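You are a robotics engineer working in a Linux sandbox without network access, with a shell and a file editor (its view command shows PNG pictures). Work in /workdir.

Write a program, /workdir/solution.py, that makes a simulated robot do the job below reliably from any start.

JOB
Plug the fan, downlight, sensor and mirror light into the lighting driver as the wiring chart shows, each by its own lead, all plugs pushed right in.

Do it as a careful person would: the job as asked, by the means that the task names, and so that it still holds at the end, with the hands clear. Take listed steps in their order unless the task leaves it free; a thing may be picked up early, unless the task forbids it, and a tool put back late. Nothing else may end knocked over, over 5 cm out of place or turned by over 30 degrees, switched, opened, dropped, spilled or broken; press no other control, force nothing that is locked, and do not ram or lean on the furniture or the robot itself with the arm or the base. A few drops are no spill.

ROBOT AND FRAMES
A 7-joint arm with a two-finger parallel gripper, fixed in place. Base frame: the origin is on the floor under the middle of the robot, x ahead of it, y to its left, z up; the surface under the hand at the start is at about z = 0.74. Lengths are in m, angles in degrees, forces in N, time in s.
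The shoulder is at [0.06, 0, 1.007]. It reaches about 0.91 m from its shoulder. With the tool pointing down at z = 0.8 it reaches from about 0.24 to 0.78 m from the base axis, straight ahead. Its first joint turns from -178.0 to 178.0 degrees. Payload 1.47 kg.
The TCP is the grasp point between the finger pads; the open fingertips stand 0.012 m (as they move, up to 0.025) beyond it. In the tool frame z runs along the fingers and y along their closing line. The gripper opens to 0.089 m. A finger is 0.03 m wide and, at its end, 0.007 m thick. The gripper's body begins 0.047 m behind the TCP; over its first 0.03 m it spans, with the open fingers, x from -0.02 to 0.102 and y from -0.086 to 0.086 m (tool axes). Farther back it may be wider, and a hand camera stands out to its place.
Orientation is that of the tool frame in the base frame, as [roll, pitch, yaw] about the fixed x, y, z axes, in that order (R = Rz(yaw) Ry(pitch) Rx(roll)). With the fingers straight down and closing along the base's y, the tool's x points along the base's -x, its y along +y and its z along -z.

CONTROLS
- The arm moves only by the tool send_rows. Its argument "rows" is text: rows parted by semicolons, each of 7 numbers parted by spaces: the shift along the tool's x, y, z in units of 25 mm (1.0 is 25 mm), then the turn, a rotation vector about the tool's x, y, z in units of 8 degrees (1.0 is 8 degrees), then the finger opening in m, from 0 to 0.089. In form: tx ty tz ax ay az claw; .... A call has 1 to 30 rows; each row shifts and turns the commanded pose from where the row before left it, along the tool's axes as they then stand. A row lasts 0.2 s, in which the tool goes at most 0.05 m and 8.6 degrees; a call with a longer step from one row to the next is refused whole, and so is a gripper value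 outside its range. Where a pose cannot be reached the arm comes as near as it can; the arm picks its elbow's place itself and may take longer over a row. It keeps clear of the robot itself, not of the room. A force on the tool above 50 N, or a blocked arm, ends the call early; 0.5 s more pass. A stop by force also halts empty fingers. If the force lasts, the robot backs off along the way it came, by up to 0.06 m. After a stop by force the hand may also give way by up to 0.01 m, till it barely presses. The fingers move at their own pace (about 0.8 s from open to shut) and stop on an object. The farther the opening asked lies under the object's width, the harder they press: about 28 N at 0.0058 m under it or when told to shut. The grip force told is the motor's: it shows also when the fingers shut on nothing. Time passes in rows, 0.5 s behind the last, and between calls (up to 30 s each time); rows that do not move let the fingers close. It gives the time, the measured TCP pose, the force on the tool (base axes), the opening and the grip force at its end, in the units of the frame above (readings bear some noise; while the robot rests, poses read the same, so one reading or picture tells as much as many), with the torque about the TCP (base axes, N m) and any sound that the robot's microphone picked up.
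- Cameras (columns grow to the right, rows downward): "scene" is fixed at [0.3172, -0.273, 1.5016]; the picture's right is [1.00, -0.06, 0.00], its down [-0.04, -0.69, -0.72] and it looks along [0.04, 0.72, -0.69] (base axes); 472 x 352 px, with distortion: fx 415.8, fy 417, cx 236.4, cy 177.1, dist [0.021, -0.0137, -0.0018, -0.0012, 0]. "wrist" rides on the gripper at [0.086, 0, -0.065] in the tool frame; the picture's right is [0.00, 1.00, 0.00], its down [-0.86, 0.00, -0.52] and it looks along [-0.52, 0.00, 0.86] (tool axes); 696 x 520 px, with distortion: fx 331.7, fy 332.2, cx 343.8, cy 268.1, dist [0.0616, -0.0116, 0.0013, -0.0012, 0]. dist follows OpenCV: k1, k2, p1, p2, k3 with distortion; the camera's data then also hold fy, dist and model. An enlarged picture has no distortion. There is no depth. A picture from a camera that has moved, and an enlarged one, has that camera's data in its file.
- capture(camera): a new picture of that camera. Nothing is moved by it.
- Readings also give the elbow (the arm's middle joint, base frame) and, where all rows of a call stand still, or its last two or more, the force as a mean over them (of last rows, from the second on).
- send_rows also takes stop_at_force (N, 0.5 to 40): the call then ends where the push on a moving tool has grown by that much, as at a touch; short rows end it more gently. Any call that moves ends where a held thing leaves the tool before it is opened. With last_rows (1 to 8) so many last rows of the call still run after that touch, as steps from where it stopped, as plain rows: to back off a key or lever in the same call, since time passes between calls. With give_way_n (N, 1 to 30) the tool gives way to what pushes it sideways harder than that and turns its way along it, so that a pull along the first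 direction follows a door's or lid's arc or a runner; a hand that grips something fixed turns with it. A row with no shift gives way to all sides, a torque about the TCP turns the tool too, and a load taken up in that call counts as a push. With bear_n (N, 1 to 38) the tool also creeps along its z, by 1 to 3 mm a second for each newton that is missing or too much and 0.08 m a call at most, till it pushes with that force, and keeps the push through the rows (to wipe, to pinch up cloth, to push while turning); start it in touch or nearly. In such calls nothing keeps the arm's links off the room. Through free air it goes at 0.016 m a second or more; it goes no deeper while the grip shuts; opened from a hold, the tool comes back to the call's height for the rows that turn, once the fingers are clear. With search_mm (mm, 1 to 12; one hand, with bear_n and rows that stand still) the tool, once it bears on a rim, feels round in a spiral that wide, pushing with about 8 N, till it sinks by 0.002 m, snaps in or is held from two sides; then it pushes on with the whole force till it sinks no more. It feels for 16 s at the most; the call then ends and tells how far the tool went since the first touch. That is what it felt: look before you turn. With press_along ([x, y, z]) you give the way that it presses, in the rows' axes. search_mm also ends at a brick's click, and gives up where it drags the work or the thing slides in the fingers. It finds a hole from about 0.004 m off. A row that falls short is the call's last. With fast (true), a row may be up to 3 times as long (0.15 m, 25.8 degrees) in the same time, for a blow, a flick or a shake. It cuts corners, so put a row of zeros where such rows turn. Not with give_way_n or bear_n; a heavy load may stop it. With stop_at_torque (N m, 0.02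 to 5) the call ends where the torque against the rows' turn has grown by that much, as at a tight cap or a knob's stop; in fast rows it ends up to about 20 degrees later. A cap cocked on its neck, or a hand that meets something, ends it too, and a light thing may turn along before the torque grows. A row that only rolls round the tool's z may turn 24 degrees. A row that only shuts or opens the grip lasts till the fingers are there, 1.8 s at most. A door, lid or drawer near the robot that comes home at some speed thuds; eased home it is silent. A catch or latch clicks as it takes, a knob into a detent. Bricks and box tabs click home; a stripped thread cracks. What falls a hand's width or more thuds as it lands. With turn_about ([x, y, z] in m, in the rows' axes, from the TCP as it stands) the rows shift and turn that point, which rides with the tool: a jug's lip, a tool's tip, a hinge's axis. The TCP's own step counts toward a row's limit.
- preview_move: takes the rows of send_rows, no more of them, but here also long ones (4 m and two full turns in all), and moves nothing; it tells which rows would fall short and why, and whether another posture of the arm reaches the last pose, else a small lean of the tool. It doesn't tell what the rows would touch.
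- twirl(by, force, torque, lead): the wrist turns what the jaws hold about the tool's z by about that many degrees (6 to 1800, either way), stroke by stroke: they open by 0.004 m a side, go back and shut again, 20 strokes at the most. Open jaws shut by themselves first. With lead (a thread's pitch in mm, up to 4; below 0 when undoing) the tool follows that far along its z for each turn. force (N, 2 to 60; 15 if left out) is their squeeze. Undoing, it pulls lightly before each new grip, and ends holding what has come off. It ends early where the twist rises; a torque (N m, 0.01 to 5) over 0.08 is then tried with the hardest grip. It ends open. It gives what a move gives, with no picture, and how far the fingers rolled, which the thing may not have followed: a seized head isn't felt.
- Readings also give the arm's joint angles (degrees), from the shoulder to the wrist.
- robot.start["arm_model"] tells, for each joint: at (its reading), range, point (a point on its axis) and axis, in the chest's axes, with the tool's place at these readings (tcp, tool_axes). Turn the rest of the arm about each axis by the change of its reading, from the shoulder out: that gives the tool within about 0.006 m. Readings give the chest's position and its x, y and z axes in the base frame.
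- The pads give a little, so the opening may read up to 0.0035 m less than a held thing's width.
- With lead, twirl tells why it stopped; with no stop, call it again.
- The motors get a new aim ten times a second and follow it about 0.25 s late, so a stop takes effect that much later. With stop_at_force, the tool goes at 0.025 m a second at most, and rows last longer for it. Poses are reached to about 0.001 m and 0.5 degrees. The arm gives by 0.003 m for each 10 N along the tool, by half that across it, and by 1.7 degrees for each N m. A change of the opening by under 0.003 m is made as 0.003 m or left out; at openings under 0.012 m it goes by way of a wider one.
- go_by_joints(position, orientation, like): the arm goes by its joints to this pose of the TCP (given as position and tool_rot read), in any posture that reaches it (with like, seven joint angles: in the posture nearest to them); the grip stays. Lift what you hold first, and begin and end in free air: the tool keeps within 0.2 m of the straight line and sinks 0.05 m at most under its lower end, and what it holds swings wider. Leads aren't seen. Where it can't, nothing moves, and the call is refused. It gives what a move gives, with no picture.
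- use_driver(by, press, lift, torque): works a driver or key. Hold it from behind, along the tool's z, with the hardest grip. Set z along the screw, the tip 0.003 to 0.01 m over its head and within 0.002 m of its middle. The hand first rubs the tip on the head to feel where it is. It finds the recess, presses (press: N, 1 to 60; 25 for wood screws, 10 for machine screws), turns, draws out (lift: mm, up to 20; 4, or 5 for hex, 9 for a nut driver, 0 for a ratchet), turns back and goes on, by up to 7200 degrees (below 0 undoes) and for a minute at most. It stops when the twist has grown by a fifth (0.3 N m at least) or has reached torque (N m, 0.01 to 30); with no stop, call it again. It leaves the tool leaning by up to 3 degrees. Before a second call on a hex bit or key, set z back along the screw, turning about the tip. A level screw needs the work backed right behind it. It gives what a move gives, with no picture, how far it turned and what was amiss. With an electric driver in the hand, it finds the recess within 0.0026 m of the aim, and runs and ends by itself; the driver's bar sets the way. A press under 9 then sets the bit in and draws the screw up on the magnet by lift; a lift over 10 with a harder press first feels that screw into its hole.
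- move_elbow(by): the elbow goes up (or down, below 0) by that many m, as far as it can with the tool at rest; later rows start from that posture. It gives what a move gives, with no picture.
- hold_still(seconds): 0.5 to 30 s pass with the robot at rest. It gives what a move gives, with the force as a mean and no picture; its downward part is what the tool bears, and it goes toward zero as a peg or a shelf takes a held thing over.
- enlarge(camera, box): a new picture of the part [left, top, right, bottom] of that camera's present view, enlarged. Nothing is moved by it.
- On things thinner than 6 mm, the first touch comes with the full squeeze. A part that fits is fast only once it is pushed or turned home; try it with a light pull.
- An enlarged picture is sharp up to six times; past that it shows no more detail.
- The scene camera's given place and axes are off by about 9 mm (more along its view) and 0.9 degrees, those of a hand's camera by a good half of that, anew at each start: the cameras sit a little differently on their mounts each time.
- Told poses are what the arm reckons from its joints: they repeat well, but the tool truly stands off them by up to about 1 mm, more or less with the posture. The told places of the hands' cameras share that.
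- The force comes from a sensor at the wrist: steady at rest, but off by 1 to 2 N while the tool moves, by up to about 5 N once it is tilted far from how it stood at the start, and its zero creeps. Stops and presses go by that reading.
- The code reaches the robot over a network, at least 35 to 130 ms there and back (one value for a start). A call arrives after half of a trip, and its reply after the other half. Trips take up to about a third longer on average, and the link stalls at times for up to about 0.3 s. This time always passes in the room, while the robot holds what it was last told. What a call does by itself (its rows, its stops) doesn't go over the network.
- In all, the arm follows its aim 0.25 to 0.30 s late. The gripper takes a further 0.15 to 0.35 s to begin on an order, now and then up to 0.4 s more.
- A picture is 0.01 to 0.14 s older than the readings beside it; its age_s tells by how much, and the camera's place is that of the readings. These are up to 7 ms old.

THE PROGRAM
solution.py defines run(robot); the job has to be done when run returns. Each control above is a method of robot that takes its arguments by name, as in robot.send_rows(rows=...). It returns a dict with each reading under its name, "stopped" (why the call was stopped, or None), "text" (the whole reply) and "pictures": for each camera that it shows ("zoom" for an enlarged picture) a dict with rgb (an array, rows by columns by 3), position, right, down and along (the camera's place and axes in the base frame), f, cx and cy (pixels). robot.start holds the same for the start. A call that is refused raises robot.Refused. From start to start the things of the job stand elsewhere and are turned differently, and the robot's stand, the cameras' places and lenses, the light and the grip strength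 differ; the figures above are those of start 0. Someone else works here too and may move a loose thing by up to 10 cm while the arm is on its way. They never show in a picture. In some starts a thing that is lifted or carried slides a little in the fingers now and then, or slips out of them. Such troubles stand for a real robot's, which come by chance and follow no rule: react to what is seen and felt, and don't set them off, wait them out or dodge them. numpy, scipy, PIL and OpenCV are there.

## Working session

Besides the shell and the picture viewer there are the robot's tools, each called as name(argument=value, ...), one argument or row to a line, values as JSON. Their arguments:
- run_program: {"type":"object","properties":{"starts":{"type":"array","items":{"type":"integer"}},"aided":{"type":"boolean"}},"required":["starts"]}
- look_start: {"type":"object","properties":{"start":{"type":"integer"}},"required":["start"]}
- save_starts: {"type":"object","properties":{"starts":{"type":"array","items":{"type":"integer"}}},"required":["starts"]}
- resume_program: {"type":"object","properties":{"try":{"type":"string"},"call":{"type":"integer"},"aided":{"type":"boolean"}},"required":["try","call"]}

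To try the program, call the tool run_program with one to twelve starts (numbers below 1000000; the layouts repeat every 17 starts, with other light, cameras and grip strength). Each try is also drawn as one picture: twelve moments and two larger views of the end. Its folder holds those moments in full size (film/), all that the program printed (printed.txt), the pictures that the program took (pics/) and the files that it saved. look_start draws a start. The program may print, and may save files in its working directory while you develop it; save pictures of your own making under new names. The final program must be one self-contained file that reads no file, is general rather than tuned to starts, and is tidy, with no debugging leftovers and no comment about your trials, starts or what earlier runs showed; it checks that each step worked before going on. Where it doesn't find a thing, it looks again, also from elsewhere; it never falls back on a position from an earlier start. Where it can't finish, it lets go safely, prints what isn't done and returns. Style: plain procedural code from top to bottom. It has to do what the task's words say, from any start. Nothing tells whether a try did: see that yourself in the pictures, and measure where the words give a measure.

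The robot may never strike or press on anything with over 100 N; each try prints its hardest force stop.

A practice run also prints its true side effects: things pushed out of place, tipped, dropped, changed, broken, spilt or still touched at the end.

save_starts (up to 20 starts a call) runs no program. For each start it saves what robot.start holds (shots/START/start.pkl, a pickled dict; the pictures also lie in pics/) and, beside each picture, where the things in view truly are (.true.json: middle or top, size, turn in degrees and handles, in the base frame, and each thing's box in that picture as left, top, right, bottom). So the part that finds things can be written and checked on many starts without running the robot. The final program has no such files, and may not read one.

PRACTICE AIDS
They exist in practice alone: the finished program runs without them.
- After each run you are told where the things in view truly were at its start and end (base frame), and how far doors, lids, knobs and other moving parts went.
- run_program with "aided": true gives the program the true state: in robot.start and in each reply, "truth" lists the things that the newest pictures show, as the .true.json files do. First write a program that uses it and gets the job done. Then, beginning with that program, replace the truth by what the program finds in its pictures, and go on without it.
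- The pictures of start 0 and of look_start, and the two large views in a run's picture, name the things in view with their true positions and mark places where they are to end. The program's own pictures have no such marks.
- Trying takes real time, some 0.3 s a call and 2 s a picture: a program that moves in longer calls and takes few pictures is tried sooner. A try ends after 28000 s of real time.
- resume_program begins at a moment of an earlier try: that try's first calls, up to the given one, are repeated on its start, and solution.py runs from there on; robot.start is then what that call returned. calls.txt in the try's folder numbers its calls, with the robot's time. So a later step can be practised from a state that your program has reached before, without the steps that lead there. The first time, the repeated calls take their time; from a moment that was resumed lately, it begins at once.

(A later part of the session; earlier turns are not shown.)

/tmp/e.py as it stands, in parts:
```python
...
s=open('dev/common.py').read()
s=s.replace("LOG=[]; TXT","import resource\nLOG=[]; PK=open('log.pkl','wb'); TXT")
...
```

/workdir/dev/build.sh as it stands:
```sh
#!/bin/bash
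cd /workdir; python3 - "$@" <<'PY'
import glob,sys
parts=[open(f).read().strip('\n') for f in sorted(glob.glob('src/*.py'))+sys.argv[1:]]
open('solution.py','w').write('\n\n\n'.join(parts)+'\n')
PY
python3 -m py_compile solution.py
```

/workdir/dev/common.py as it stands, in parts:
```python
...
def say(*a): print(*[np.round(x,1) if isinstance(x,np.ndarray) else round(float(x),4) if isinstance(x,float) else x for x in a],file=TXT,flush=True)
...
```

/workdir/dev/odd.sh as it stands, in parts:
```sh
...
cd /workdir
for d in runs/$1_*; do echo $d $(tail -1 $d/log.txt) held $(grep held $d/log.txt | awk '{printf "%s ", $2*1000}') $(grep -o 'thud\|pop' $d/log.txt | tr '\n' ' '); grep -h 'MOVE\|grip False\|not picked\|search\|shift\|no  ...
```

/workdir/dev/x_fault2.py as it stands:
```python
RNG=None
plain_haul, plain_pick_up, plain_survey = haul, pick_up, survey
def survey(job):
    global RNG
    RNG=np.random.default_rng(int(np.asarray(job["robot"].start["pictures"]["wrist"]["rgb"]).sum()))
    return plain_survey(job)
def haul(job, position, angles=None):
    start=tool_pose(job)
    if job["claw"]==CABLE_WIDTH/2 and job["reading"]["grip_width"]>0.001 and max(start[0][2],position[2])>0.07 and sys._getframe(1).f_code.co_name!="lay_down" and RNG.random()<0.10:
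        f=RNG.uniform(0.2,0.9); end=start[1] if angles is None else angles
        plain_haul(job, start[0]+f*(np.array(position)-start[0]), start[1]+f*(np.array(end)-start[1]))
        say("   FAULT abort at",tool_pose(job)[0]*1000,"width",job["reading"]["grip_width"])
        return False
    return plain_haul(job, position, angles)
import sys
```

run_program(
  starts=[612,613,614,615,616,619,620,622,623,624,627,628],
  aided=true,
)

```text
start 612: the program ran to its end; ended at 1049 s after 661 calls; force stops 0; side effects: none; picture: runs/037_start612/film.png
truly, at the start (base frame, m): blue lead middle [0.559, 0.226, 0.743]; blue plug middle [0.434, 0.294, 0.747], turned 177.0 degrees; blue plug middle [0.454, 0.333, 0.747], turned 139.0 degrees; yellow lead middle [0.211, 0.477, 0.743]; yellow plug middle [0.24, 0.332, 0.747], turned 179.0 degrees; yellow plug middle [0.282, 0.347, 0.747], turned 30.0 degrees; red lead middle [0.235, 0.563, 0.744]; red plug middle [0.328, 0.456, 0.747], turned -19.0 degrees; red plug middle [0.362, 0.483, 0.747], turned 146.0 degrees; green lead middle [0.507, 0.123, 0.743]; green plug middle [0.382, 0.202, 0.747], turned -71.0 degrees; green plug middle [0.411, 0.235, 0.747], turned -122.0 degrees
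truly, at the end (base frame, m): blue lead middle [0.197, 0.482, 0.758]; blue plug middle [0.275, 0.587, 0.776], turned 122.0 degrees; blue plug middle [0.354, 0.508, 0.776], turned -6.0 degrees; yellow lead middle [0.359, 0.311, 0.753]; yellow plug middle [0.53, 0.332, 0.776], turned -155.0 degrees; yellow plug middle [0.386, 0.476, 0.776], turned -81.0 degrees; red lead middle [0.22, 0.484, 0.755]; red plug middle [0.419, 0.443, 0.776], turned -118.0 degrees; red plug middle [0.173, 0.689, 0.776], turned -91.0 degrees; green lead middle [0.45, 0.229, 0.756]; green plug middle [0.452, 0.411, 0.776], turned 47.0 degrees; green plug middle [0.633, 0.23, 0.776], turned -36.0 degrees
All eight plugs are in, as the chart shows.

start 613: the program ran to its end; ended at 1322 s after 818 calls; force stops 0; side effects: none; picture: runs/037_start613/film.png
truly, at the start (base frame, m): blue lead middle [0.485, 0.33, 0.743]; blue plug middle [0.347, 0.382, 0.747], turned 15.0 degrees; blue plug middle [0.369, 0.42, 0.747], turned -8.0 degrees; yellow lead middle [0.023, 0.495, 0.74]; yellow plug middle [0.157, 0.434, 0.747], turned -85.0 degrees; yellow plug middle [0.169, 0.476, 0.747], turned -112.0 degrees; red lead middle [0.205, 0.636, 0.743]; red plug middle [0.261, 0.512, 0.747], turned 28.0 degrees; red plug middle [0.303, 0.522, 0.747], turned 120.0 degrees; green lead middle [0.433, 0.27, 0.743]; green plug middle [0.289, 0.302, 0.747], turned -51.0 degrees; green plug middle [0.305, 0.343, 0.747], turned -102.0 degrees; wiring chart middle [0.605, 0.631, 0.873], turned -51.0 degrees
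truly, at the end (base frame, m): blue lead middle [0.25, 0.445, 0.769]; blue plug middle [0.354, 0.508, 0.776], turned -45.0 degrees; blue plug middle [0.275, 0.587, 0.776], turned -45.0 degrees; yellow lead middle [0.351, 0.32, 0.755]; yellow plug middle [0.53, 0.332, 0.776], turned 113.0 degrees; yellow plug middle [0.386, 0.476, 0.776], turned -66.0 degrees; red lead middle [0.244, 0.487, 0.765]; red plug middle [0.419, 0.443, 0.776], turned -156.0 degrees; red plug middle [0.173, 0.689, 0.776], turned -24.0 degrees; green lead middle [0.511, 0.263, 0.753]; green plug middle [0.452, 0.411, 0.776], turned 101.0 degrees; green plug middle [0.633, 0.23, 0.776], turned 49.0 degrees
All eight plugs are in, as the chart shows.

start 614: the program ran to its end; ended at 1158 s after 700 calls; force stops 0; side effects: none; picture: runs/037_start614/film.png
truly, at the start (base frame, m): blue lead middle [0.475, 0.29, 0.743]; blue plug middle [0.349, 0.351, 0.747], turned -31.0 degrees; blue plug middle [0.364, 0.392, 0.747], turned 142.0 degrees; yellow lead middle [-0.082, 0.573, 0.743]; yellow plug middle [0.05, 0.509, 0.747], turned -110.0 degrees; yellow plug middle [0.064, 0.551, 0.747], turned -112.0 degrees; red lead middle [0.147, 0.549, 0.743]; red plug middle [0.248, 0.442, 0.747], turned 57.0 degrees; red plug middle [0.275, 0.476, 0.747], turned 90.0 degrees; green lead middle [0.298, 0.356, 0.743]; green plug middle [0.152, 0.378, 0.747], turned -47.0 degrees; green plug middle [0.165, 0.42, 0.747], turned -96.0 degrees
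truly, at the end (base frame, m): blue lead middle [0.1, 0.541, 0.764]; blue plug middle [0.169, 0.622, 0.776], turned -45.0 degrees; blue plug middle [0.248, 0.544, 0.776], turned 69.0 degrees; yellow lead middle [0.235, 0.392, 0.757]; yellow plug middle [0.424, 0.368, 0.776], turned 135.0 degrees; yellow plug middle [0.28, 0.511, 0.775], turned -141.0 degrees; red lead middle [0.119, 0.53, 0.76]; red plug middle [0.067, 0.725, 0.776], turned -65.0 degrees; red plug middle [0.313, 0.479, 0.776], turned -107.0 degrees; green lead middle [0.415, 0.289, 0.756]; green plug middle [0.345, 0.446, 0.776], turned -143.0 degrees; green plug middle [0.526, 0.265, 0.776], turned 17.0 degrees
All eight plugs are in, as the chart shows.

start 615: the program ran to its end; ended at 1590 s after 946 calls; force stops 1, the hardest at 50 N; side effects: none; picture: runs/037_start615/film.png
truly, at the start (base frame, m): blue lead middle [0.519, 0.256, 0.743]; blue plug middle [0.41, 0.327, 0.747], turned -115.0 degrees; blue plug middle [0.42, 0.37, 0.747], turned 90.0 degrees; yellow lead middle [0.202, 0.402, 0.743]; yellow plug middle [0.29, 0.281, 0.747], turned -165.0 degrees; yellow plug middle [0.318, 0.315, 0.747], turned -118.0 degrees; red lead middle [0.211, 0.473, 0.743]; red plug middle [0.31, 0.376, 0.747], turned -46.0 degrees; red plug middle [0.347, 0.4, 0.747], turned 141.0 degrees; green lead middle [0.446, 0.078, 0.743]; green plug middle [0.354, 0.193, 0.747], turned -90.0 degrees; green plug middle [0.392, 0.215, 0.747], turned -141.0 degrees
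truly, at the end (base frame, m): blue lead middle [0.255, 0.385, 0.778]; blue plug middle [0.354, 0.437, 0.776], turned -37.0 degrees; blue plug middle [0.275, 0.516, 0.775], turned 73.0 degrees; yellow lead middle [0.363, 0.237, 0.758]; yellow plug middle [0.53, 0.261, 0.776], turned -57.0 degrees; yellow plug middle [0.386, 0.405, 0.775], turned -127.0 degrees; red lead middle [0.263, 0.444, 0.764]; red plug middle [0.419, 0.373, 0.775], turned 135.0 degrees; red plug middle [0.173, 0.618, 0.775], turned 136.0 degrees; green lead middle [0.524, 0.248, 0.776]; green plug middle [0.632, 0.159, 0.776], turned -45.0 degrees; green plug middle [0.451, 0.34, 0.776], turned -130.0 degrees
All eight plugs are in, as the chart shows.

start 616: the program ran to its end; ended at 1269 s after 733 calls; force stops 0; side effects: none; picture: runs/037_start616/film.png
truly, at the start (base frame, m): blue lead middle [0.603, 0.293, 0.744]; blue plug middle [0.496, 0.387, 0.747], turned 133.0 degrees; blue plug middle [0.525, 0.419, 0.747], turned 152.0 degrees; yellow lead middle [0.181, 0.583, 0.744]; yellow plug middle [0.22, 0.441, 0.747], turned 75.0 degrees; yellow plug middle [0.258, 0.459, 0.747], turned -65.0 degrees; red lead middle [0.174, 0.55, 0.744]; red plug middle [0.302, 0.48, 0.747], turned 160.0 degrees; red plug middle [0.32, 0.52, 0.747], turned -15.0 degrees; green lead middle [0.564, 0.25, 0.743]; green plug middle [0.437, 0.325, 0.747], turned -71.0 degrees; green plug middle [0.465, 0.359, 0.747], turned -122.0 degrees
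truly, at the end (base frame, m): blue lead middle [0.195, 0.57, 0.755]; blue plug middle [0.275, 0.658, 0.776], turned 132.0 degrees; blue plug middle [0.354, 0.579, 0.776], turned 47.0 degrees; yellow lead middle [0.402, 0.398, 0.756]; yellow plug middle [0.53, 0.403, 0.776], turned -156.0 degrees; yellow plug middle [0.386, 0.546, 0.776], turned -30.0 degrees; red lead middle [0.241, 0.587, 0.756]; red plug middle [0.419, 0.514, 0.776], turned -112.0 degrees; red plug middle [0.173, 0.76, 0.776], turned 162.0 degrees; green lead middle [0.439, 0.327, 0.756]; green plug middle [0.451, 0.482, 0.776], turned 46.0 degrees; green plug middle [0.632, 0.301, 0.776], turned 29.0 degrees
All eight plugs are in, as the chart shows.

start 619: the program ran to its end; ended at 1168 s after 767 calls; force stops 0; side effects: lv red lead a on the floor; lv red lead b on the floor; picture: runs/037_start619/film.png
truly, at the start (base frame, m): blue lead middle [0.427, 0.327, 0.743]; blue plug middle [0.342, 0.446, 0.747], turned 14.0 degrees; blue plug middle [0.38, 0.467, 0.747], turned 95.0 degrees; yellow lead middle [0.133, 0.482, 0.743]; yellow plug middle [0.242, 0.383, 0.747], turned -141.0 degrees; yellow plug middle [0.266, 0.42, 0.747], turned -132.0 degrees; red lead middle [0.199, 0.616, 0.743]; red plug middle [0.297, 0.507, 0.747], turned 47.0 degrees; red plug middle [0.325, 0.541, 0.747], turned 84.0 degrees; green lead middle [0.453, 0.183, 0.743]; green plug middle [0.355, 0.294, 0.747], turned 169.0 degrees; green plug middle [0.39, 0.314, 0.747], turned -76.0 degrees
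truly, at the end (base frame, m): blue lead middle [0.26, 0.493, 0.756]; blue plug middle [0.275, 0.657, 0.776], turned 67.0 degrees; blue plug middle [0.354, 0.579, 0.776], turned 29.0 degrees; yellow lead middle [0.357, 0.383, 0.754]; yellow plug middle [0.53, 0.403, 0.776], turned -135.0 degrees; yellow plug middle [0.386, 0.546, 0.776], turned -123.0 degrees; green lead middle [0.453, 0.308, 0.76]; green plug middle [0.451, 0.481, 0.776], turned -45.0 degrees; green plug middle [0.633, 0.3, 0.776], turned -45.0 degrees
Not done: the red lead isn't plugged right into the driver.
Not done: the red lead isn't plugged right into its fitting.

start 620: the program ran to its end; ended at 1608 s after 946 calls; force stops 0; side effects: none; picture: runs/037_start620/film.png
truly, at the start (base frame, m): blue lead middle [0.577, 0.145, 0.743]; blue plug middle [0.479, 0.253, 0.747], turned -30.0 degrees; blue plug middle [0.512, 0.279, 0.747], turned 116.0 degrees; yellow lead middle [0.166, 0.446, 0.745]; yellow plug middle [0.243, 0.314, 0.747], turned 95.0 degrees; yellow plug middle [0.259, 0.344, 0.747], turned -64.0 degrees; red lead middle [0.223, 0.437, 0.743]; red plug middle [0.343, 0.356, 0.747], turned 154.0 degrees; red plug middle [0.364, 0.392, 0.747], turned 126.0 degrees; green lead middle [0.546, 0.122, 0.744]; green plug middle [0.416, 0.185, 0.747], turned -49.0 degrees; green plug middle [0.436, 0.222, 0.747], turned -78.0 degrees
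truly, at the end (base frame, m): blue lead middle [0.252, 0.409, 0.755]; blue plug middle [0.311, 0.551, 0.776], turned 108.0 degrees; blue plug middle [0.389, 0.473, 0.776], turned 48.0 degrees; yellow lead middle [0.398, 0.273, 0.752]; yellow plug middle [0.565, 0.297, 0.776], turned -150.0 degrees; yellow plug middle [0.422, 0.44, 0.776], turned -136.0 degrees; red lead middle [0.258, 0.447, 0.756]; red plug middle [0.454, 0.408, 0.776], turned -131.0 degrees; red plug middle [0.208, 0.653, 0.776], turned -75.0 degrees; green lead middle [0.51, 0.192, 0.759]; green plug middle [0.668, 0.194, 0.776], turned -45.0 degrees; green plug middle [0.487, 0.375, 0.775], turned -45.0 degrees
All eight plugs are in, as the chart shows.

start 622: the program ran to its end; ended at 1886 s after 1154 calls; force stops 0; side effects: none; picture: runs/037_start622/film.png
truly, at the start (base frame, m): blue lead middle [0.526, 0.252, 0.743]; blue plug middle [0.405, 0.314, 0.747], turned -121.0 degrees; blue plug middle [0.417, 0.356, 0.747], turned 139.0 degrees; yellow lead middle [0.02, 0.475, 0.743]; yellow plug middle [0.125, 0.373, 0.747], turned -117.0 degrees; yellow plug middle [0.151, 0.408, 0.747], turned 76.0 degrees; red lead middle [0.184, 0.544, 0.743]; red plug middle [0.25, 0.412, 0.747], turned 32.0 degrees; red plug middle [0.286, 0.437, 0.747], turned 68.0 degrees; green lead middle [0.334, 0.194, 0.743]; green plug middle [0.278, 0.33, 0.747], turned -90.0 degrees; green plug middle [0.321, 0.34, 0.747], turned -157.0 degrees; wiring chart middle [0.535, 0.62, 0.873], turned -39.0 degrees
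truly, at the end (base frame, m): blue lead middle [0.164, 0.46, 0.77]; blue plug middle [0.24, 0.551, 0.776], turned 40.0 degrees; blue plug middle [0.318, 0.473, 0.775], turned 57.0 degrees; yellow lead middle [0.324, 0.276, 0.754]; yellow plug middle [0.494, 0.297, 0.776], turned -139.0 degrees; yellow plug middle [0.351, 0.44, 0.775], turned -116.0 degrees; red lead middle [0.191, 0.464, 0.763]; red plug middle [0.383, 0.408, 0.775], turned -104.0 degrees; red plug middle [0.138, 0.654, 0.775], turned -134.0 degrees; green lead middle [0.423, 0.206, 0.777]; green plug middle [0.597, 0.194, 0.776], turned -140.0 degrees; green plug middle [0.416, 0.375, 0.776], turned 136.0 degrees
All eight plugs are in, as the chart shows.

start 623: the program ran to its end; ended at 1143 s after 705 calls; force stops 0; side effects: none; picture: runs/037_start623/film.png
truly, at the start (base frame, m): blue lead middle [0.509, 0.194, 0.744]; blue plug middle [0.408, 0.315, 0.747], turned 114.0 degrees; blue plug middle [0.46, 0.32, 0.747], turned -3.0 degrees; yellow lead middle [0.063, 0.399, 0.742]; yellow plug middle [0.191, 0.322, 0.747], turned -131.0 degrees; yellow plug middle [0.201, 0.355, 0.747], turned -113.0 degrees; red lead middle [0.201, 0.41, 0.743]; red plug middle [0.341, 0.366, 0.747], turned 30.0 degrees; red plug middle [0.348, 0.41, 0.747], turned 171.0 degrees; green lead middle [0.514, 0.132, 0.743]; green plug middle [0.368, 0.149, 0.747], turned 121.0 degrees; green plug middle [0.378, 0.19, 0.747], turned -34.0 degrees; wiring chart middle [0.672, 0.478, 0.873], turned -43.0 degrees
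truly, at the end (base frame, m): blue lead middle [0.281, 0.399, 0.763]; blue plug middle [0.275, 0.516, 0.776], turned -45.0 degrees; blue plug middle [0.354, 0.438, 0.776], turned -45.0 degrees; yellow lead middle [0.364, 0.236, 0.753]; yellow plug middle [0.53, 0.262, 0.776], turned -141.0 degrees; yellow plug middle [0.386, 0.405, 0.776], turned -135.0 degrees; red lead middle [0.217, 0.416, 0.755]; red plug middle [0.419, 0.373, 0.776], turned -109.0 degrees; red plug middle [0.173, 0.619, 0.776], turned -95.0 degrees; green lead middle [0.451, 0.156, 0.755]; green plug middle [0.451, 0.34, 0.776], turned 7.0 degrees; green plug middle [0.633, 0.159, 0.776], turned 25.0 degrees
All eight plugs are in, as the chart shows.

start 624: the program ran to its end; ended at 964 s after 580 calls; force stops 0; side effects: none; picture: runs/037_start624/film.png
truly, at the start (base frame, m): blue lead middle [0.522, 0.106, 0.743]; blue plug middle [0.438, 0.227, 0.747], turned -20.0 degrees; blue plug middle [0.477, 0.247, 0.747], turned -43.0 degrees; yellow lead middle [0.184, 0.401, 0.743]; yellow plug middle [0.257, 0.273, 0.747], turned -133.0 degrees; yellow plug middle [0.292, 0.3, 0.747], turned 60.0 degrees; red lead middle [0.175, 0.563, 0.743]; red plug middle [0.247, 0.435, 0.747], turned 35.0 degrees; red plug middle [0.282, 0.462, 0.747], turned 71.0 degrees; green lead middle [0.419, 0.012, 0.734]; green plug middle [0.378, 0.153, 0.747], turned -28.0 degrees; green plug middle [0.422, 0.159, 0.747], turned -10.0 degrees; wiring chart middle [0.609, 0.609, 0.873], turned -41.0 degrees
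truly, at the end (base frame, m): blue lead middle [0.204, 0.393, 0.768]; blue plug middle [0.354, 0.438, 0.776], turned 135.0 degrees; blue plug middle [0.275, 0.516, 0.776], turned 135.0 degrees; yellow lead middle [0.364, 0.235, 0.752]; yellow plug middle [0.53, 0.261, 0.775], turned -129.0 degrees; yellow plug middle [0.387, 0.405, 0.776], turned -132.0 degrees; red lead middle [0.221, 0.415, 0.755]; red plug middle [0.419, 0.372, 0.776], turned -91.0 degrees; red plug middle [0.173, 0.618, 0.776], turned -111.0 degrees; green lead middle [0.449, 0.159, 0.754]; green plug middle [0.452, 0.34, 0.776], turned 53.0 degrees; green plug middle [0.632, 0.159, 0.776], turned 22.0 degrees
All eight plugs are in, as the chart shows.

start 627: the program ran to its end; ended at 1401 s after 848 calls; force stops 0; side effects: lv blue lead a on the floor; lv blue lead b on the floor; picture: runs/037_start627/film.png
truly, at the start (base frame, m): blue lead middle [0.612, 0.224, 0.743]; blue plug middle [0.489, 0.305, 0.747], turned 2.0 degrees; blue plug middle [0.519, 0.338, 0.747], turned -21.0 degrees; yellow lead middle [0.124, 0.579, 0.743]; yellow plug middle [0.172, 0.428, 0.747], turned 124.0 degrees; yellow plug middle [0.197, 0.467, 0.747], turned -62.0 degrees; red lead middle [0.211, 0.572, 0.743]; red plug middle [0.289, 0.448, 0.747], turned -102.0 degrees; red plug middle [0.322, 0.476, 0.747], turned 102.0 degrees; green lead middle [0.384, 0.226, 0.743]; green plug middle [0.314, 0.356, 0.747], turned -100.0 degrees; green plug middle [0.356, 0.371, 0.747], turned -151.0 degrees
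truly, at the end (base frame, m): yellow lead middle [0.361, 0.31, 0.752]; yellow plug middle [0.53, 0.332, 0.776], turned -124.0 degrees; yellow plug middle [0.386, 0.476, 0.775], turned -130.0 degrees; red lead middle [0.253, 0.511, 0.773]; red plug middle [0.173, 0.689, 0.775], turned 58.0 degrees; red plug middle [0.419, 0.443, 0.776], turned 50.0 degrees; green lead middle [0.46, 0.225, 0.76]; green plug middle [0.451, 0.41, 0.775], turned -44.0 degrees; green plug middle [0.633, 0.23, 0.775], turned -44.0 degrees
Not done: the blue lead isn't plugged right into the driver.
Not done: the blue lead isn't plugged right into its fitting.

start 628: the program ran to its end; ended at 1251 s after 702 calls; force stops 0; side effects: none; picture: runs/037_start628/film.png
truly, at the start (base frame, m): blue lead middle [0.45, -0.13, 0.745]; blue plug middle [0.473, 0.015, 0.747], turned -67.0 degrees; blue plug middle [0.514, 0.003, 0.747], turned 4.0 degrees; yellow lead middle [0.426, 0.231, 0.745]; yellow plug middle [0.388, 0.092, 0.747], turned 56.0 degrees; yellow plug middle [0.431, 0.086, 0.747], turned 30.0 degrees; red lead middle [0.401, 0.325, 0.743]; red plug middle [0.441, 0.184, 0.747], turned -9.0 degrees; red plug middle [0.481, 0.202, 0.747], turned 113.0 degrees; green lead middle [0.421, -0.132, 0.744]; green plug middle [0.312, -0.032, 0.747], turned -91.0 degrees; green plug middle [0.348, -0.004, 0.747], turned -139.0 degrees
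truly, at the end (base frame, m): blue lead middle [0.374, 0.227, 0.762]; blue plug middle [0.51, 0.159, 0.776], turned 90.0 degrees; blue plug middle [0.51, 0.27, 0.775], turned -174.0 degrees; yellow lead middle [0.373, 0.014, 0.754]; yellow plug middle [0.51, -0.09, 0.776], turned -168.0 degrees; yellow plug middle [0.51, 0.113, 0.775], turned -172.0 degrees; red lead middle [0.398, 0.241, 0.755]; red plug middle [0.51, 0.067, 0.776], turned -173.0 degrees; red plug middle [0.51, 0.415, 0.776], turned 179.0 degrees; green lead middle [0.444, -0.13, 0.766]; green plug middle [0.51, 0.021, 0.776], turned 1.0 degrees; green plug middle [0.509, -0.235, 0.775], turned 17.0 degrees
All eight plugs are in, as the chart shows.
```

```bash
cd /workdir && python3 dev/final.py >/dev/null; for d in runs/037_*; do echo $d $(tail -1 $d/log.txt) aborts $(grep -c 'FAULT abort' $d/log.txt); done; for s in 619 627; do echo == $s; grep -v 'label\|touch\|nothing to do' runs/037_start$s/log.txt | sed 's/  */ /g' | grep -v '^map.*in 6' | grep 'map\|lay out\|FAULT\|MOVE\|no ' | cut -c1-150; done; echo == 615; grep -B5 -A4 'MOVE' runs/037_start615/log.txt | sed 's/  */ /g' | cut -c1-200
```

```text
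runs/037_start612 MB 392 cpu 102 real 1351 maps 15 aborts 4
runs/037_start613 MB 309 cpu 119 real 1613 maps 19 aborts 6
runs/037_start614 MB 218 cpu 99 real 1412 maps 15 aborts 3
runs/037_start615 MB 322 cpu 141 real 1837 maps 20 aborts 6
runs/037_start616 MB 236 cpu 109 real 1514 maps 16 aborts 4
runs/037_start619 MB 459 cpu 137 real 1433 maps 40 aborts 4
runs/037_start620 MB 462 cpu 133 real 1944 maps 22 aborts 4
runs/037_start622 MB 642 cpu 178 real 2297 maps 24 aborts 5
runs/037_start623 MB 461 cpu 108 real 1466 maps 16 aborts 4
runs/037_start624 MB 631 cpu 94 real 1306 maps 13 aborts 1
runs/037_start627 MB 234 cpu 141 real 1672 maps 40 aborts 8
runs/037_start628 MB 236 cpu 96 real 1474 maps 15 aborts 2
== 619
map 0 t 53 in 0
map 1 t 114 in 1
map 2 t 185 in 2
 lay out [-107. 315.4 2. ] [249.7 251.3] tu=0 le=0 ro=0 ba=0 op=24 fl=-2 be=4 to=0.00121 from 274 to [-230. 400.] -75
 FAULT abort at [-198.8 282.1 218.2] width 0.0036
map 3 t 266 in 2
 lay out [-176.9 -267.3 1.8] [249.1 251.9] tu=-360 le=0 ro=0 ba=0 op=24 fl=-2 be=3.8 to=0.178 from 422 to [-230. -140.] 75
map 4 t 370 in 2
map 5 t 444 in 3
 MOVE [-121, 270, 307] [0, -6, 0] got [-99, 249, 271] [0, -4, 0] F [0, 0, -1] 0.024 J [70, 63, 69, 20, -58, 111, -134] 
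map 6 t 503 in 4
map 7 t 512 in 4
map 8 t 521 in 4
 lay out [-253.1 -388. 2. ] [250.1 250.9] tu=-360 le=0 ro=0 ba=0 op=24 fl=-2 be=4 to=0 from 91 to [ -90. -340.] 105
 FAULT abort at [-152.5 -336.4 346.2] width 0.0036
map 9 t 604 in 4
 no hold [ -57.9 -460.6 3. ] False
 no hold [-129.6 174.7 3. ] False
map 10 t 656 in 4
 lay out [-138. -229.6 32.2] [249.9 251.1] tu=-360 le=0 ro=0 ba=0 op=24 fl=-2 be=6 to=0.069 from 117 to [-110. -440.] 105
 FAULT abort at [-138.4 -230.5 172.1] width 0.0036
map 11 t 722 in 4
 lay out [-113.9 -222.3 52. ] [219. 282.] tu=-360 le=0 ro=0 ba=0 op=24 fl=-2 be=6 to=0 from 149 to [-90. 0.] -105
 FAULT abort at [-113.9 -222.3 90.1] width 0.0036
map 12 t 776 in 4
map 13 t 848 in 5
MB 459 cpu 137 real 1433 maps 40
== 627
map 0 t 48 in 0
map 1 t 107 in 1
map 2 t 177 in 2
 lay out [-159.1 288.3 2. ] [248.7 252.3] tu=0 le=0 ro=0 ba=0 op=24 fl=-2 be=4 to=0 from 297 to [-230. 400.] -75
 FAULT abort at [-159.2 288.4 132. ] width 0.004
map 3 t 225 in 2
 lay out [-124.8 295.3 2. ] [234.1 266.9] tu=0 le=0 ro=0 ba=0 op=24 fl=-2 be=4 to=0 from 284 to [-230. 400.] -75
 FAULT abort at [-126.9 295.4 103. ] width 0.004
map 4 t 270 in 2
 lay out [-163.2 251. 1.9] [208.4 292.6] tu=-360 le=0 ro=0 ba=0 op=24 fl=-2 be=3.89 to=0 from 360 to [-230. -100.] 75
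 FAULT abort at [-144.2 214. 408.5] width 0.0036
map 5 t 363 in 2
 lay out [-31.8 113.8 39.9] [ 91.2 409.8] tu=-360 le=0 ro=0 ba=0 op=24 fl=-2 be=6 to=0.3 from 145 to [-150. 160.] -90
 FAULT abort at [-97. 114.1 202.7] width 0.0036
map 6 t 431 in 2
map 7 t 508 in 3
map 8 t 572 in 4
 lay out [ -29.4 -426.9 2. ] [246.1 254.9] tu=-180 le=-12 ro=0 ba=0 op=24 fl=-2 be=0.901 to=0.231 from 445 to [-230. -100.] 75
 FAULT abort at [-208.9 -22.2 175.8] width 0.0036
map 9 t 678 in 4
 lay out [-173.2 26.5 7.1] [174.5 326.5] tu=-360 le=0 ro=0 ba=0 op=24 fl=-2 be=6 to=0 from 383 to [-170. -120.] 90
 FAULT abort at [-164.4 25.2 280.2] width 0.0036
map 10 t 754 in 4
 no hold [-177.1 111.6 3. ] False
 lay out [-85. -26. 60.1] [118.9 382.1] tu=-360 le=-12 ro=-10 ba=0 op=24 fl=-2 be=6 to=0 from 405 to [-170. -80.] 90
 FAULT abort at [-169.4 112.8 217.5] width 0.0036
map 11 t 869 in 4
map 12 t 878 in 4
map 13 t 887 in 4
 lay out [-233.7 -257.9 2. ] [250.5 250.5] tu=-360 le=0 ro=0 ba=0 op=24 fl=-2 be=4 to=0 from 444 to [-230. -440.] 75
 FAULT abort at [-148.6 -224.4 365.6] width 0.0036
map 14 t 968 in 4
 lay out [-182.9 -485.9 12.8] [249.5 251.5] tu=-360 le=0 ro=0 ba=0 op=24 fl=-2 be=6 to=0 from 97 to [-230. -440.] 75
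map 15 t 1067 in 4
map 16 t 1135 in 5
MB 234 cpu 141 real 1672 maps 40
== 615
 grip False short 4.2 width 0.0244
map 4 t 304 in 2
 red [-119.6 -372.4] [-121.0, -371.0, 7.0] [-182.0, 0.0, -1.0] -> 0.325
 plug in tu=0 le=0 ro=0 ba=12 op=24 fl=1 so=0 be=6 to=0.173
 grip True short 0.9 width 0.0141
 MOVE [-45, 324, 55] [0, 0, 0] got [-56, 324, 55] [0, 0, 1] F [0, 1, 0] 0.0141 J [67, 36, 17, 97, -13, 48, -135] : the force on the tool changed by as much as was aske 
 touch [-9.2 1.1 -0.3]
 pushed [ 0.2 1.1 -0.8] snap
map 5 t 391 in 3
 red [-27.5 303.3] [-28.0, 304.0, 7.0] [-31.0, 0.0, 1.0] -> -0.023
 lay out [-90.3 346.5 19.6] [103.6] tu=-360 le=0 ro=0 ba=0 op=24 fl=-2 be=6 to=0 from 335 to [-250. 100.] -15
 grip True short 1.0 width 0.0027
 MOVE [-130, 347, 109] [-205, 0, 0] got [-98, 346, 79] [-205, -1, 0] F [3, 2, -2] 0.0036 J [91, 30, -5, 102, 3, 48, 65] : the force on the tool changed by as much as was aske 
 held 0.0036
 MOVE [-118, 346, 79] [-205, -1, 0] got [-99, 346, 78] [-205, 0, 0] F [3, 2, -2] 0.0036 J [90, 30, -5, 102, 3, 48, 64] : the force on the tool changed by as much as was aske 
 MOVE [-118, 346, 79] [-205, 0, 0] got [-101, 345, 78] [-205, 0, 0] F [3, 2, -1] 0.0036 J [90, 30, -5, 102, 2, 48, 64] : the force on the tool changed by as much as was aske 
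 MOVE [-118, 346, 79] [-205, 0, 0] got [-101, 346, 79] [-205, 0, 0] F [3, 2, -2] 0.0036 J [90, 29, -4, 102, 2, 48, 65] : the force on the tool changed by as much as was aske 
map 6 t 458 in 3
 red [-20.6 305. ] [-21.0, 305.0, 7.0] [-25.0, 0.0, 1.0] -> -0.023
 lay out [-159.6 295.1 26.3] [166.9] tu=-360 le=0 ro=0 ba=0 op=24 fl=-2 be=6 to=0 from 61 to [-190. 120.] -75
 grip True short 0.8 width 0.0032
```

```bash
cd /workdir && grep -n 'MOVE' runs/037_start615/log.txt | sed 's/  */ /g' | cut -c1-220; grep -n -i 'stop\|force' runs/037_start615/calls.txt | head; grep -v 'label' runs/037_start615/log.txt | sed 's/  */ /g' | sed -n 28,100p | cut -c1-150
```

```text
25: MOVE [-45, 324, 55] [0, 0, 0] got [-56, 324, 55] [0, 0, 1] F [0, 1, 0] 0.0141 J [67, 36, 17, 97, -13, 48, -135] : the force on the tool changed by as much as was aske 
32: MOVE [-130, 347, 109] [-205, 0, 0] got [-98, 346, 79] [-205, -1, 0] F [3, 2, -2] 0.0036 J [91, 30, -5, 102, 3, 48, 65] : the force on the tool changed by as much as was aske 
34: MOVE [-118, 346, 79] [-205, -1, 0] got [-99, 346, 78] [-205, 0, 0] F [3, 2, -2] 0.0036 J [90, 30, -5, 102, 3, 48, 64] : the force on the tool changed by as much as was aske 
35: MOVE [-118, 346, 79] [-205, 0, 0] got [-101, 345, 78] [-205, 0, 0] F [3, 2, -1] 0.0036 J [90, 30, -5, 102, 2, 48, 64] : the force on the tool changed by as much as was aske 
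36: MOVE [-118, 346, 79] [-205, 0, 0] got [-101, 346, 79] [-205, 0, 0] F [3, 2, -2] 0.0036 J [90, 29, -4, 102, 2, 48, 65] : the force on the tool changed by as much as was aske 
map 5 t 391 in 3
 red [-27.5 303.3] [-28.0, 304.0, 7.0] [-31.0, 0.0, 1.0] -> -0.023
 lay out [-90.3 346.5 19.6] [103.6] tu=-360 le=0 ro=0 ba=0 op=24 fl=-2 be=6 to=0 from 335 to [-250. 100.] -15
 grip True short 1.0 width 0.0027
 MOVE [-130, 347, 109] [-205, 0, 0] got [-98, 346, 79] [-205, -1, 0] F [3, 2, -2] 0.0036 J [91, 30, -5, 102, 3, 48, 65] : the force on the tool change
 held 0.0036
 MOVE [-118, 346, 79] [-205, -1, 0] got [-99, 346, 78] [-205, 0, 0] F [3, 2, -2] 0.0036 J [90, 30, -5, 102, 3, 48, 64] : the force on the tool changed
 MOVE [-118, 346, 79] [-205, 0, 0] got [-101, 345, 78] [-205, 0, 0] F [3, 2, -1] 0.0036 J [90, 30, -5, 102, 2, 48, 64] : the force on the tool changed
 MOVE [-118, 346, 79] [-205, 0, 0] got [-101, 346, 79] [-205, 0, 0] F [3, 2, -2] 0.0036 J [90, 29, -4, 102, 2, 48, 65] : the force on the tool changed
map 6 t 458 in 3
 red [-20.6 305. ] [-21.0, 305.0, 7.0] [-25.0, 0.0, 1.0] -> -0.023
 lay out [-159.6 295.1 26.3] [166.9] tu=-360 le=0 ro=0 ba=0 op=24 fl=-2 be=6 to=0 from 61 to [-190. 120.] -75
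 grip True short 0.8 width 0.0032
 FAULT abort at [-129.2 60.4 157. ] width 0.0036
 held 0.0036
map 7 t 548 in 3
 red [-128.8 90.4] [-128.0, 91.0, 7.0] [5.0, 0.0, 0.0] -> -0.023
 plug in tu=0 le=0 ro=0 ba=3 op=24 fl=1 so=0 be=6 to=0.309
 grip False short 11.8 width 0.0235
 not picked
map 8 t 582 in 3
 red [-136.6 117.7] [-137.0, 118.0, 9.0] [33.0, -1.0, -10.0] -> -0.023
 plug in tu=-360 le=0 ro=0 ba=7 op=24 fl=1 so=0 be=6 to=0
 grip True short 0.3 width 0.0141
 touch [-6.9 0.4 0.4]
 pushed [ 0.8 0.4 -0.4] snap
map 9 t 661 in 4
 lay out [ -62.2 -253.3 1.4] [197.4 303.6] tu=-360 le=0 ro=0 ba=0 op=16 fl=-2 be=3.37 to=0 from 362 to [-170. -140.] 90
 grip True short 1.0 width 0.0036
 FAULT abort at [-169.9 -41.4 174.4] width 0.0036
 held 0.0036
map 10 t 778 in 4
 blue [-187.4 190.3] [-187.0, 191.0, 7.0] [118.0, 0.0, 1.0] -> 0.18
 plug in tu=-360 le=0 ro=0 ba=7 op=24 fl=1 so=15 be=6 to=0
 grip True short 0.5 width 0.0141
 touch [-8.5 0.3 0.2]
 pushed [ 1.3 1. -0.9] snap
map 11 t 846 in 5
 lay out [-256.2 107. 6.5] [275.9] tu=0 le=0 ro=0 ba=0 op=24 fl=-2 be=6 to=0 from 191 to [-150. 340.] -90
 grip True short 1.3 width 0.0032
 FAULT abort at [-109.9 83.7 250. ] width 0.0036
 held 0.0036
map 12 t 929 in 5
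 blue [-110.8 194.4] [-112.0, 196.0, 12.0] [190.0, -20.0, 1.0] -> 0.069
 plug in tu=-360 le=0 ro=8 ba=3 op=24 fl=4.8 so=0 be=4.8 to=0.134
 grip True short 1.0 width 0.0145
 touch [-7.4 -0. -0.5]
 pushed [ 0.5 -0.2 -1.2] snap
map 13 t 999 in 6
 lay out [-226.2 -360.2 1.7] [250.2 250.8] tu=-360 le=0 ro=0 ba=0 op=24 fl=-2 be=3.72 to=0 from 91 to [-230. -440.] 75
 grip True short 1.0 width 0.0036
 FAULT abort at [-159.8 -178.7 333.1] width 0.0036
 held 0.0036
map 14 t 1098 in 6
 no hold [ -80. -406.5 3. ] False
 no hold [ -80. -406.5 3. ] False
 green [ -9.2 274.6] None None -> -0.069
 green [-22.2 99.2] None None -> -0.325
 nothing to do
map 15 t 1148 in 6
 lay out [-184. -422.5 3.5] [249.5 251.5] tu=-360 le=0 ro=0 ba=0 op=24 fl=-2 be=5.5 to=0 from 403 to [-210. -360.] 75
 grip True short 1.1 width 0.0032
 FAULT abort at [-140.5 -279.4 365.7] width 0.0036
 held 0.0036
map 16 t 1231 in 6
 no hold [ -63. -157. 3.] False
 no hold [ 2. -288. 7.] True
 green [ -91.5 -296.9] [-93.0, -298.0, 7.0] [-125.0, 0.0, 3.0] -> -0.069
 plug in tu=-180 le=0 ro=0 ba=7 op=24 fl=1 so=0 be=6 to=0
 grip True short 1.4 width 0.0141
 touch [-8.5 -1. -1.7]
 pushed [ 0.3 -1. -1.5] snap
map 17 t 1325 in 7
```

```bash
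cd /workdir && grep -v 'label' runs/037_start615/log.txt | sed 's/  */ /g' | sed -n '1,22p;100,140p' | cut -c1-150; head -3 runs/037_start615/calls.txt; awk '{print $4}' runs/037_start615/calls.txt | sort | uniq -c; awk 'NF>4' runs/037_start615/calls.txt | head; cat runs/037_start615/printed.txt; ls runs/037_start615/film
```

```text
map 0 t 51 in 0
 yellow [-126.2 8.2] [-127.0, 8.0, 7.0] [-86.0, 0.0, -0.0] -> 0.023
 plug in tu=0 le=0 ro=0 ba=3 op=24 fl=1 so=0 be=6 to=0.122
 grip True short 0.4 width 0.0141
 touch [-7.6 0.3 0.1]
 pushed [ 0.5 0.4 -0.8] snap
map 1 t 105 in 1
 yellow [-171.6 -7.7] [-172.0, -8.0, 7.0] [-78.0, 0.0, -1.0] -> -0.18
 plug in tu=0 le=0 ro=0 ba=7 op=24 fl=1 so=0 be=6 to=0
 grip True short 0.4 width 0.0141
 touch [-8.5 -0.2 0.1]
 pushed [-0.5 -0.1 -0.8] snap
map 2 t 174 in 2
 lay out [-256.4 167.7 2. ] [234.4 266.6] tu=0 le=0 ro=0 ba=0 op=24 fl=-2 be=4 to=0 from 270 to [-210. 400.] -75
 grip True short 1.0 width 0.0036
 FAULT abort at [-142.3 146.2 290.1] width 0.0036
 held 0.0036
map 3 t 253 in 2
 lay out [ -25.9 -284.3 1.8] [247. 254.] tu=-360 le=12 ro=0 ba=0 op=24 fl=-2 be=0.731 to=0.156 from 104 to [-90. 360.] -105
 grip False short 4.2 width 0.0244
map 4 t 304 in 2
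 red [-119.6 -372.4] [-121.0, -371.0, 7.0] [-182.0, 0.0, -1.0] -> 0.325
map 17 t 1325 in 7
 green [-133.9 -44.1] [-135.0, -44.0, 7.0] [147.0, 0.0, 3.0] -> -0.325
 plug in tu=-360 le=0 ro=0 ba=7 op=24 fl=1 so=0 be=6 to=0
 grip True short 0.9 width 0.0141
 touch [-6.3 -0.1 -0.1]
 pushed [ 1.5 -0.1 -0.8] snap
map 18 t 1402 in 8
 seat green [-0. 1.1 0.4] [0.3 0.9 0.5] 0.91 True
 seat yellow [ 0.6 -0. -0. ] [ 1.7 -1.4 -0.1] 0.58 False
 press in None
 seat green [ 0.3 -0.5 0.2] [-0.4 0.9 0.2] 0.78 True
 seat red [ 0.3 -0.6 0.7] [-0.3 1.2 -0.5] 0.88 True
 seat yellow [ 0. -0.4 0.2] [-0.1 1.9 -0.2] 0.91 True
 seat blue [ 0.4 -0.8 0.9] [ 2.2 0.8 -2.1] 0.8 True
 seat blue [-1.5 -0.5 0.8] [ 0.4 -0.5 21. ] 0.86 True
 press in tu=0 le=0 ro=0 ba=7 op=24 fl=1 so=0 be=6 to=0
 grip True short 0.5 width 0.0145
 seat red [-2.2 -0.8 -0. ] [ 1.2 -0.1 2.8] 0.89 True
 press in tu=0 le=0 ro=0 ba=7 op=24 fl=1 so=0 be=6 to=0
 grip True short 1.3 width 0.0141
map 19 t 1518 in 8
 seat green [ 0. -0.7 0.6] [0.2 0.9 0.3] 0.91 True
 seat yellow [ 0.6 -0. -0.2] [ 1. -0.6 0.6] 0.56 False
 seat green [ 0.2 -0.5 0.5] [-0.5 0.5 0.2] 0.78 True
 seat red [ 0.2 -0.1 0.2] [-0.2 1.1 0.3] 0.88 True
 seat yellow [ 0. -0.7 0.6] [-0.1 1.8 -0.2] 0.91 True
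 seat blue [ 0.4 -0.9 0.8] [ 2.2 0.4 -0.7] 0.8 True
 seat blue [-0.2 -0.2 -0.7] [-0. 3.5 0.4] 0.92 True
 seat red [-0. -0.6 -0.2] [1. 0.9 1. ] 0.91 True
MB 322 cpu 141 real 1837 maps 20
1 6.2 s send_rows
2 6.6 s capture
3 12.8 s send_rows
    226 capture
    131 enlarge
     16 go_by_joints
     23 preview_move
    550 send_rows
All eight plugs are in, as the chart shows.
00_0s.png
01_50s.png
02_90s.png
03_153s.png
04_243s.png
05_361s.png
06_557s.png
07_732s.png
08_907s.png
09_1119s.png
10_1309s.png
11_1590s.png
```

```bash
cd /workdir && python3 - <<'EOF'
L=[l.split() for l in open('runs/037_start615/calls.txt')]
for i,l in enumerate(L):
    if l[3]=='go_by_joints': print(l[0],l[1],'dur',round(float(l[1])-float(L[i-1][1]),1),[ (x[3][:4],round(float(x[1])-float(y[1]),1)) for x,y in zip(L[i-3:i+4],L[i-4:i+3])])
EOF
grep -n "def say_move" -A8 dev/common.py | head -3; grep -n "say_move\|# dev" src/*.py
```

```text
31 49.5 dur 2.0 [('capt', 0.1), ('send', 0.9), ('send', 0.9), ('go_b', 2.0), ('send', 1.1), ('capt', 0.1), ('send', 5.7)]
100 166.0 dur 3.5 [('send', 1.1), ('send', 1.3), ('send', 1.3), ('go_b', 3.5), ('send', 1.4), ('capt', 0.2), ('send', 2.7)]
167 295.5 dur 6.6 [('send', 1.1), ('send', 1.3), ('send', 1.3), ('go_b', 6.6), ('send', 2.1), ('capt', 0.2), ('send', 2.7)]
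250 451.1 dur 5.0 [('send', 1.2), ('send', 1.4), ('send', 1.1), ('go_b', 5.0), ('send', 0.8), ('capt', 0.2), ('send', 1.7)]
307 546.8 dur 1.8 [('capt', 0.1), ('send', 1.0), ('send', 0.9), ('go_b', 1.8), ('send', 1.3), ('capt', 0.1), ('send', 6.4)]
368 651.6 dur 7.2 [('send', 1.1), ('send', 1.2), ('send', 1.6), ('go_b', 7.2), ('send', 2.1), ('capt', 0.1), ('send', 2.7)]
411 770.4 dur 4.2 [('send', 0.9), ('send', 1.3), ('send', 0.9), ('go_b', 4.2), ('send', 1.4), ('capt', 0.1), ('send', 1.9)]
455 838.6 dur 7.0 [('send', 1.1), ('send', 1.3), ('send', 1.3), ('go_b', 7.0), ('send', 1.1), ('capt', 0.1), ('send', 1.7)]
495 920.9 dur 5.8 [('send', 0.9), ('send', 1.3), ('send', 0.8), ('go_b', 5.8), ('send', 1.7), ('capt', 0.1), ('send', 1.9)]
534 992.3 dur 6.8 [('send', 1.1), ('send', 1.3), ('send', 1.1), ('go_b', 6.8), ('send', 0.9), ('capt', 0.2), ('send', 1.8)]
575 1089.7 dur 7.5 [('send', 0.9), ('send', 1.3), ('send', 0.9), ('go_b', 7.5), ('send', 2.1), ('capt', 0.1), ('send', 1.9)]
657 1222.7 dur 4.3 [('send', 1.1), ('send', 1.3), ('send', 0.9), ('go_b', 4.3), ('send', 1.3), ('capt', 0.2), ('send', 2.7)]
715 1316.8 dur 4.1 [('send', 1.1), ('send', 1.3), ('send', 1.3), ('go_b', 4.1), ('send', 1.4), ('capt', 0.1), ('send', 2.7)]
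754 1394.8 dur 6.9 [('send', 1.2), ('send', 2.1), ('send', 1.5), ('go_b', 6.9), ('send', 1.3), ('capt', 0.2), ('send', 1.9)]
843 1483.3 dur 2.0 [('enla', 0.1), ('send', 1.4), ('send', 1.2), ('go_b', 2.0), ('send', 2.4), ('capt', 0.2), ('enla', 0.1)]
938 1581.2 dur 1.9 [('enla', 0.2), ('send', 1.3), ('send', 1.4), ('go_b', 1.9), ('send', 1.8), ('capt', 0.2), ('enla', 0.1)]
14:def say_move(job,position,angles,options):
15-    p,a=tool_pose(job); r=job['reading']
16-    if options.get('stop_at_force') in (4,5): return
src/20_motion.py:62:    say_move(job, position, angles, options)
src/60_grasp.py:81:            grip["touch"] = touch  # dev
```

```bash
cd /workdir && cat > dev/x_watch.py <<'EOF'
class Watch:
    def __init__(s,r): s.r=r; s.start=r.start; s.Refused=r.Refused; s.n=0
    def __getattr__(s,name):
        f=getattr(s.r,name)
        def g(**k):
            s.n+=1; out=f(**k)
            F=np.linalg.norm(out.get("contact_force",[0]))
            if (out.get("stopped") and "as much as was asked" not in str(out["stopped"])) or F>15:
                stack=[x.name for x in traceback.extract_stack()[-7:-1]]
                say("   STOP",s.n,name,out.get("time_s"),out.get("stopped"),out.get("position"),out.get("contact_force"),out.get("joint angles"),stack,{q:v for q,v in k.items() if q!="rows"})
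            return out
        return g
unwatched=run
def run(robot): unwatched(Watch(robot))
EOF
dev/build.sh dev/common.py dev/x_fault2.py dev/x_watch.py && echo built
```

```text
built
```

run_program(
  starts=[615],
  aided=true,
)

```text
start 615: the program ran to its end; ended at 1701 s after 1001 calls; force stops 0; side effects: none; picture: runs/038_start615/film.png
truly, at the start (base frame, m): blue lead middle [0.519, 0.256, 0.743]; blue plug middle [0.41, 0.327, 0.747], turned -115.0 degrees; blue plug middle [0.42, 0.37, 0.747], turned 90.0 degrees; yellow lead middle [0.202, 0.402, 0.743]; yellow plug middle [0.29, 0.281, 0.747], turned -165.0 degrees; yellow plug middle [0.318, 0.315, 0.747], turned -118.0 degrees; red lead middle [0.211, 0.473, 0.743]; red plug middle [0.31, 0.376, 0.747], turned -46.0 degrees; red plug middle [0.347, 0.4, 0.747], turned 141.0 degrees; green lead middle [0.446, 0.078, 0.743]; green plug middle [0.354, 0.193, 0.747], turned -90.0 degrees; green plug middle [0.392, 0.215, 0.747], turned -141.0 degrees
truly, at the end (base frame, m): blue lead middle [0.23, 0.41, 0.771]; blue plug middle [0.275, 0.516, 0.776], turned 131.0 degrees; blue plug middle [0.354, 0.438, 0.776], turned 135.0 degrees; yellow lead middle [0.354, 0.245, 0.754]; yellow plug middle [0.53, 0.262, 0.776], turned -121.0 degrees; yellow plug middle [0.386, 0.405, 0.775], turned -136.0 degrees; red lead middle [0.234, 0.451, 0.773]; red plug middle [0.173, 0.618, 0.776], turned 41.0 degrees; red plug middle [0.419, 0.373, 0.776], turned 51.0 degrees; green lead middle [0.455, 0.165, 0.763]; green plug middle [0.451, 0.34, 0.776], turned 36.0 degrees; green plug middle [0.633, 0.159, 0.776], turned 135.0 degrees
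All eight plugs are in, as the chart shows.
```

```bash
cd /workdir; grep STOP runs/038_start615/log.txt | grep -v "'press'" | cut -c1-330 | head -20; grep STOP runs/038_start615/log.txt | grep "'press'" | cut -c1-200 | head -20; python3 - <<'EOF'
L=[l.split() for l in open('runs/037_start615/calls.txt')]
for i in range(120,200): print(L[i][0],L[i][1],L[i][3][:4],end=' | ')
EOF
```

```text
   STOP 57 send_rows 92.2 None [0.3851, 0.4025, 0.7958] [-17.6, -17.6, 11.1] [53.8, 23.7, -2.8, 116.0, 1.8, 41.4, -175.1] ['wire_up', 'work_on', 'plug_in', 'push_home', 'press', 'send'] {'bear_n': 24,
   STOP 93 send_rows 151.6 None [0.5256, 0.2563, 0.7966] [-20.0, -15.3, 9.3] [-18.5, 40.4, 53.7, 109.4, -40.8, 53.5, -169.1] ['wire_up', 'work_on', 'plug_in', 'push_home', 'press', 'send'] {'bear_n': 
   STOP 434 send_rows 755.6 None [0.1667, 0.6116, 0.7966] [-10.2, -23.1, 8.3] [72.7, 35.4, 10.5, 100.7, -24.5, 36.3, -125.5] ['wire_up', 'work_on', 'plug_in', 'push_home', 'press', 'send'] {'bear_n': 
   STOP 619 send_rows 1106.7 None [0.2754, 0.5083, 0.795] [-12.7, -21.4, 10.0] [84.6, 30.3, -24.2, 109.7, 38.6, 46.0, 170.2] ['wire_up', 'work_on', 'plug_in', 'push_home', 'press', 'send'] {'bear_n': 
   STOP 658 send_rows 1176.8 None [0.3492, 0.4327, 0.7962] [-16.7, -18.0, 10.7] [98.4, 33.8, -46.0, 113.0, 32.4, 48.6, 169.2] ['wire_up', 'work_on', 'plug_in', 'push_home', 'press', 'send'] {'bear_n':
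   STOP 834 send_rows 1471.0 None [0.4473, 0.3351, 0.7953] [-17.4, -16.1, 8.7] [51.4, 23.6, -11.0, 116.6, 6.3, 42.1, -8.5] ['wire_up', 'work_on', 'plug_in', 'push_home', 'press', 'send'] {'bear_n': 24
   STOP 873 send_rows 1537.6 None [0.6287, 0.1541, 0.7975] [-20.8, -10.8, 5.6] [-33.8, 64.1, 70.7, 92.1, -63.1, 73.1, -175.8] ['wire_up', 'work_on', 'plug_in', 'push_home', 'press', 'send'] {'bear_n':
   STOP 912 send_rows 1606.2 None [0.414, 0.3669, 0.7966] [-16.1, -18.2, 8.6] [29.2, 23.7, 17.7, 117.2, -10.9, 42.1, -171.3] ['wire_up', 'work_on', 'plug_in', 'push_home', 'press', 'send'] {'bear_n': 
121 189.9 send | 122 193.1 send | 123 194.6 send | 124 196.0 send | 125 198.0 send | 126 204.9 send | 127 214.6 send | 128 217.1 send | 129 220.2 send | 130 222.5 send | 131 223.6 send | 132 230.3 send | 133 236.9 send | 134 238.8 send | 135 240.1 send | 136 242.8 send | 137 243.9 send | 138 244.8 send | 139 246.7 send | 140 246.8 capt | 141 248.7 send | 142 248.8 capt | 143 250.7 send | 144 250.8 capt | 145 252.7 send | 146 252.9 capt | 147 260.2 send | 148 260.3 capt | 149 260.5 enla | 150 263.3 send | 151 263.4 capt | 152 263.6 enla | 153 265.1 send | 154 265.2 capt | 155 265.4 enla | 156 266.8 prev | 157 273.5 send | 158 276.5 send | 159 277.6 send | 160 278.7 send | 161 281.7 send | 162 282.6 send | 163 285.2 send | 164 286.3 send | 165 287.6 send | 166 288.9 send | 167 295.5 go_b | 168 297.6 send | 169 297.8 capt | 170 300.5 send | 171 300.6 capt | 172 302.5 send | 173 302.6 capt | 174 304.5 send | 175 304.6 capt | 176 312.6 send | 177 312.8 capt | 178 312.9 enla | 179 314.8 send | 180 315.0 capt | 181 315.1 enla | 182 317.5 send | 183 317.7 capt | 184 317.8 enla | 185 319.9 prev | 186 324.4 send | 187 325.4 send | 188 325.6 capt | 189 326.9 send | 190 329.8 send | 191 331.8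 send | 192 335.5 send | 193 336.4 send | 194 361.0 send | 195 365.7 send | 196 368.2 send | 197 369.4 send | 198 370.5 send | 199 370.7 enla | 200 373.8 send | 
```

```bash
cd /workdir && cat > solution.py <<'EOF'
def run(robot):
    print(robot.start["time_s"], robot.start["stopped"], robot.start.get("position"), robot.start.get("contact_force"), robot.start.get("joint angles"))
EOF
```

```text
(no output)
```

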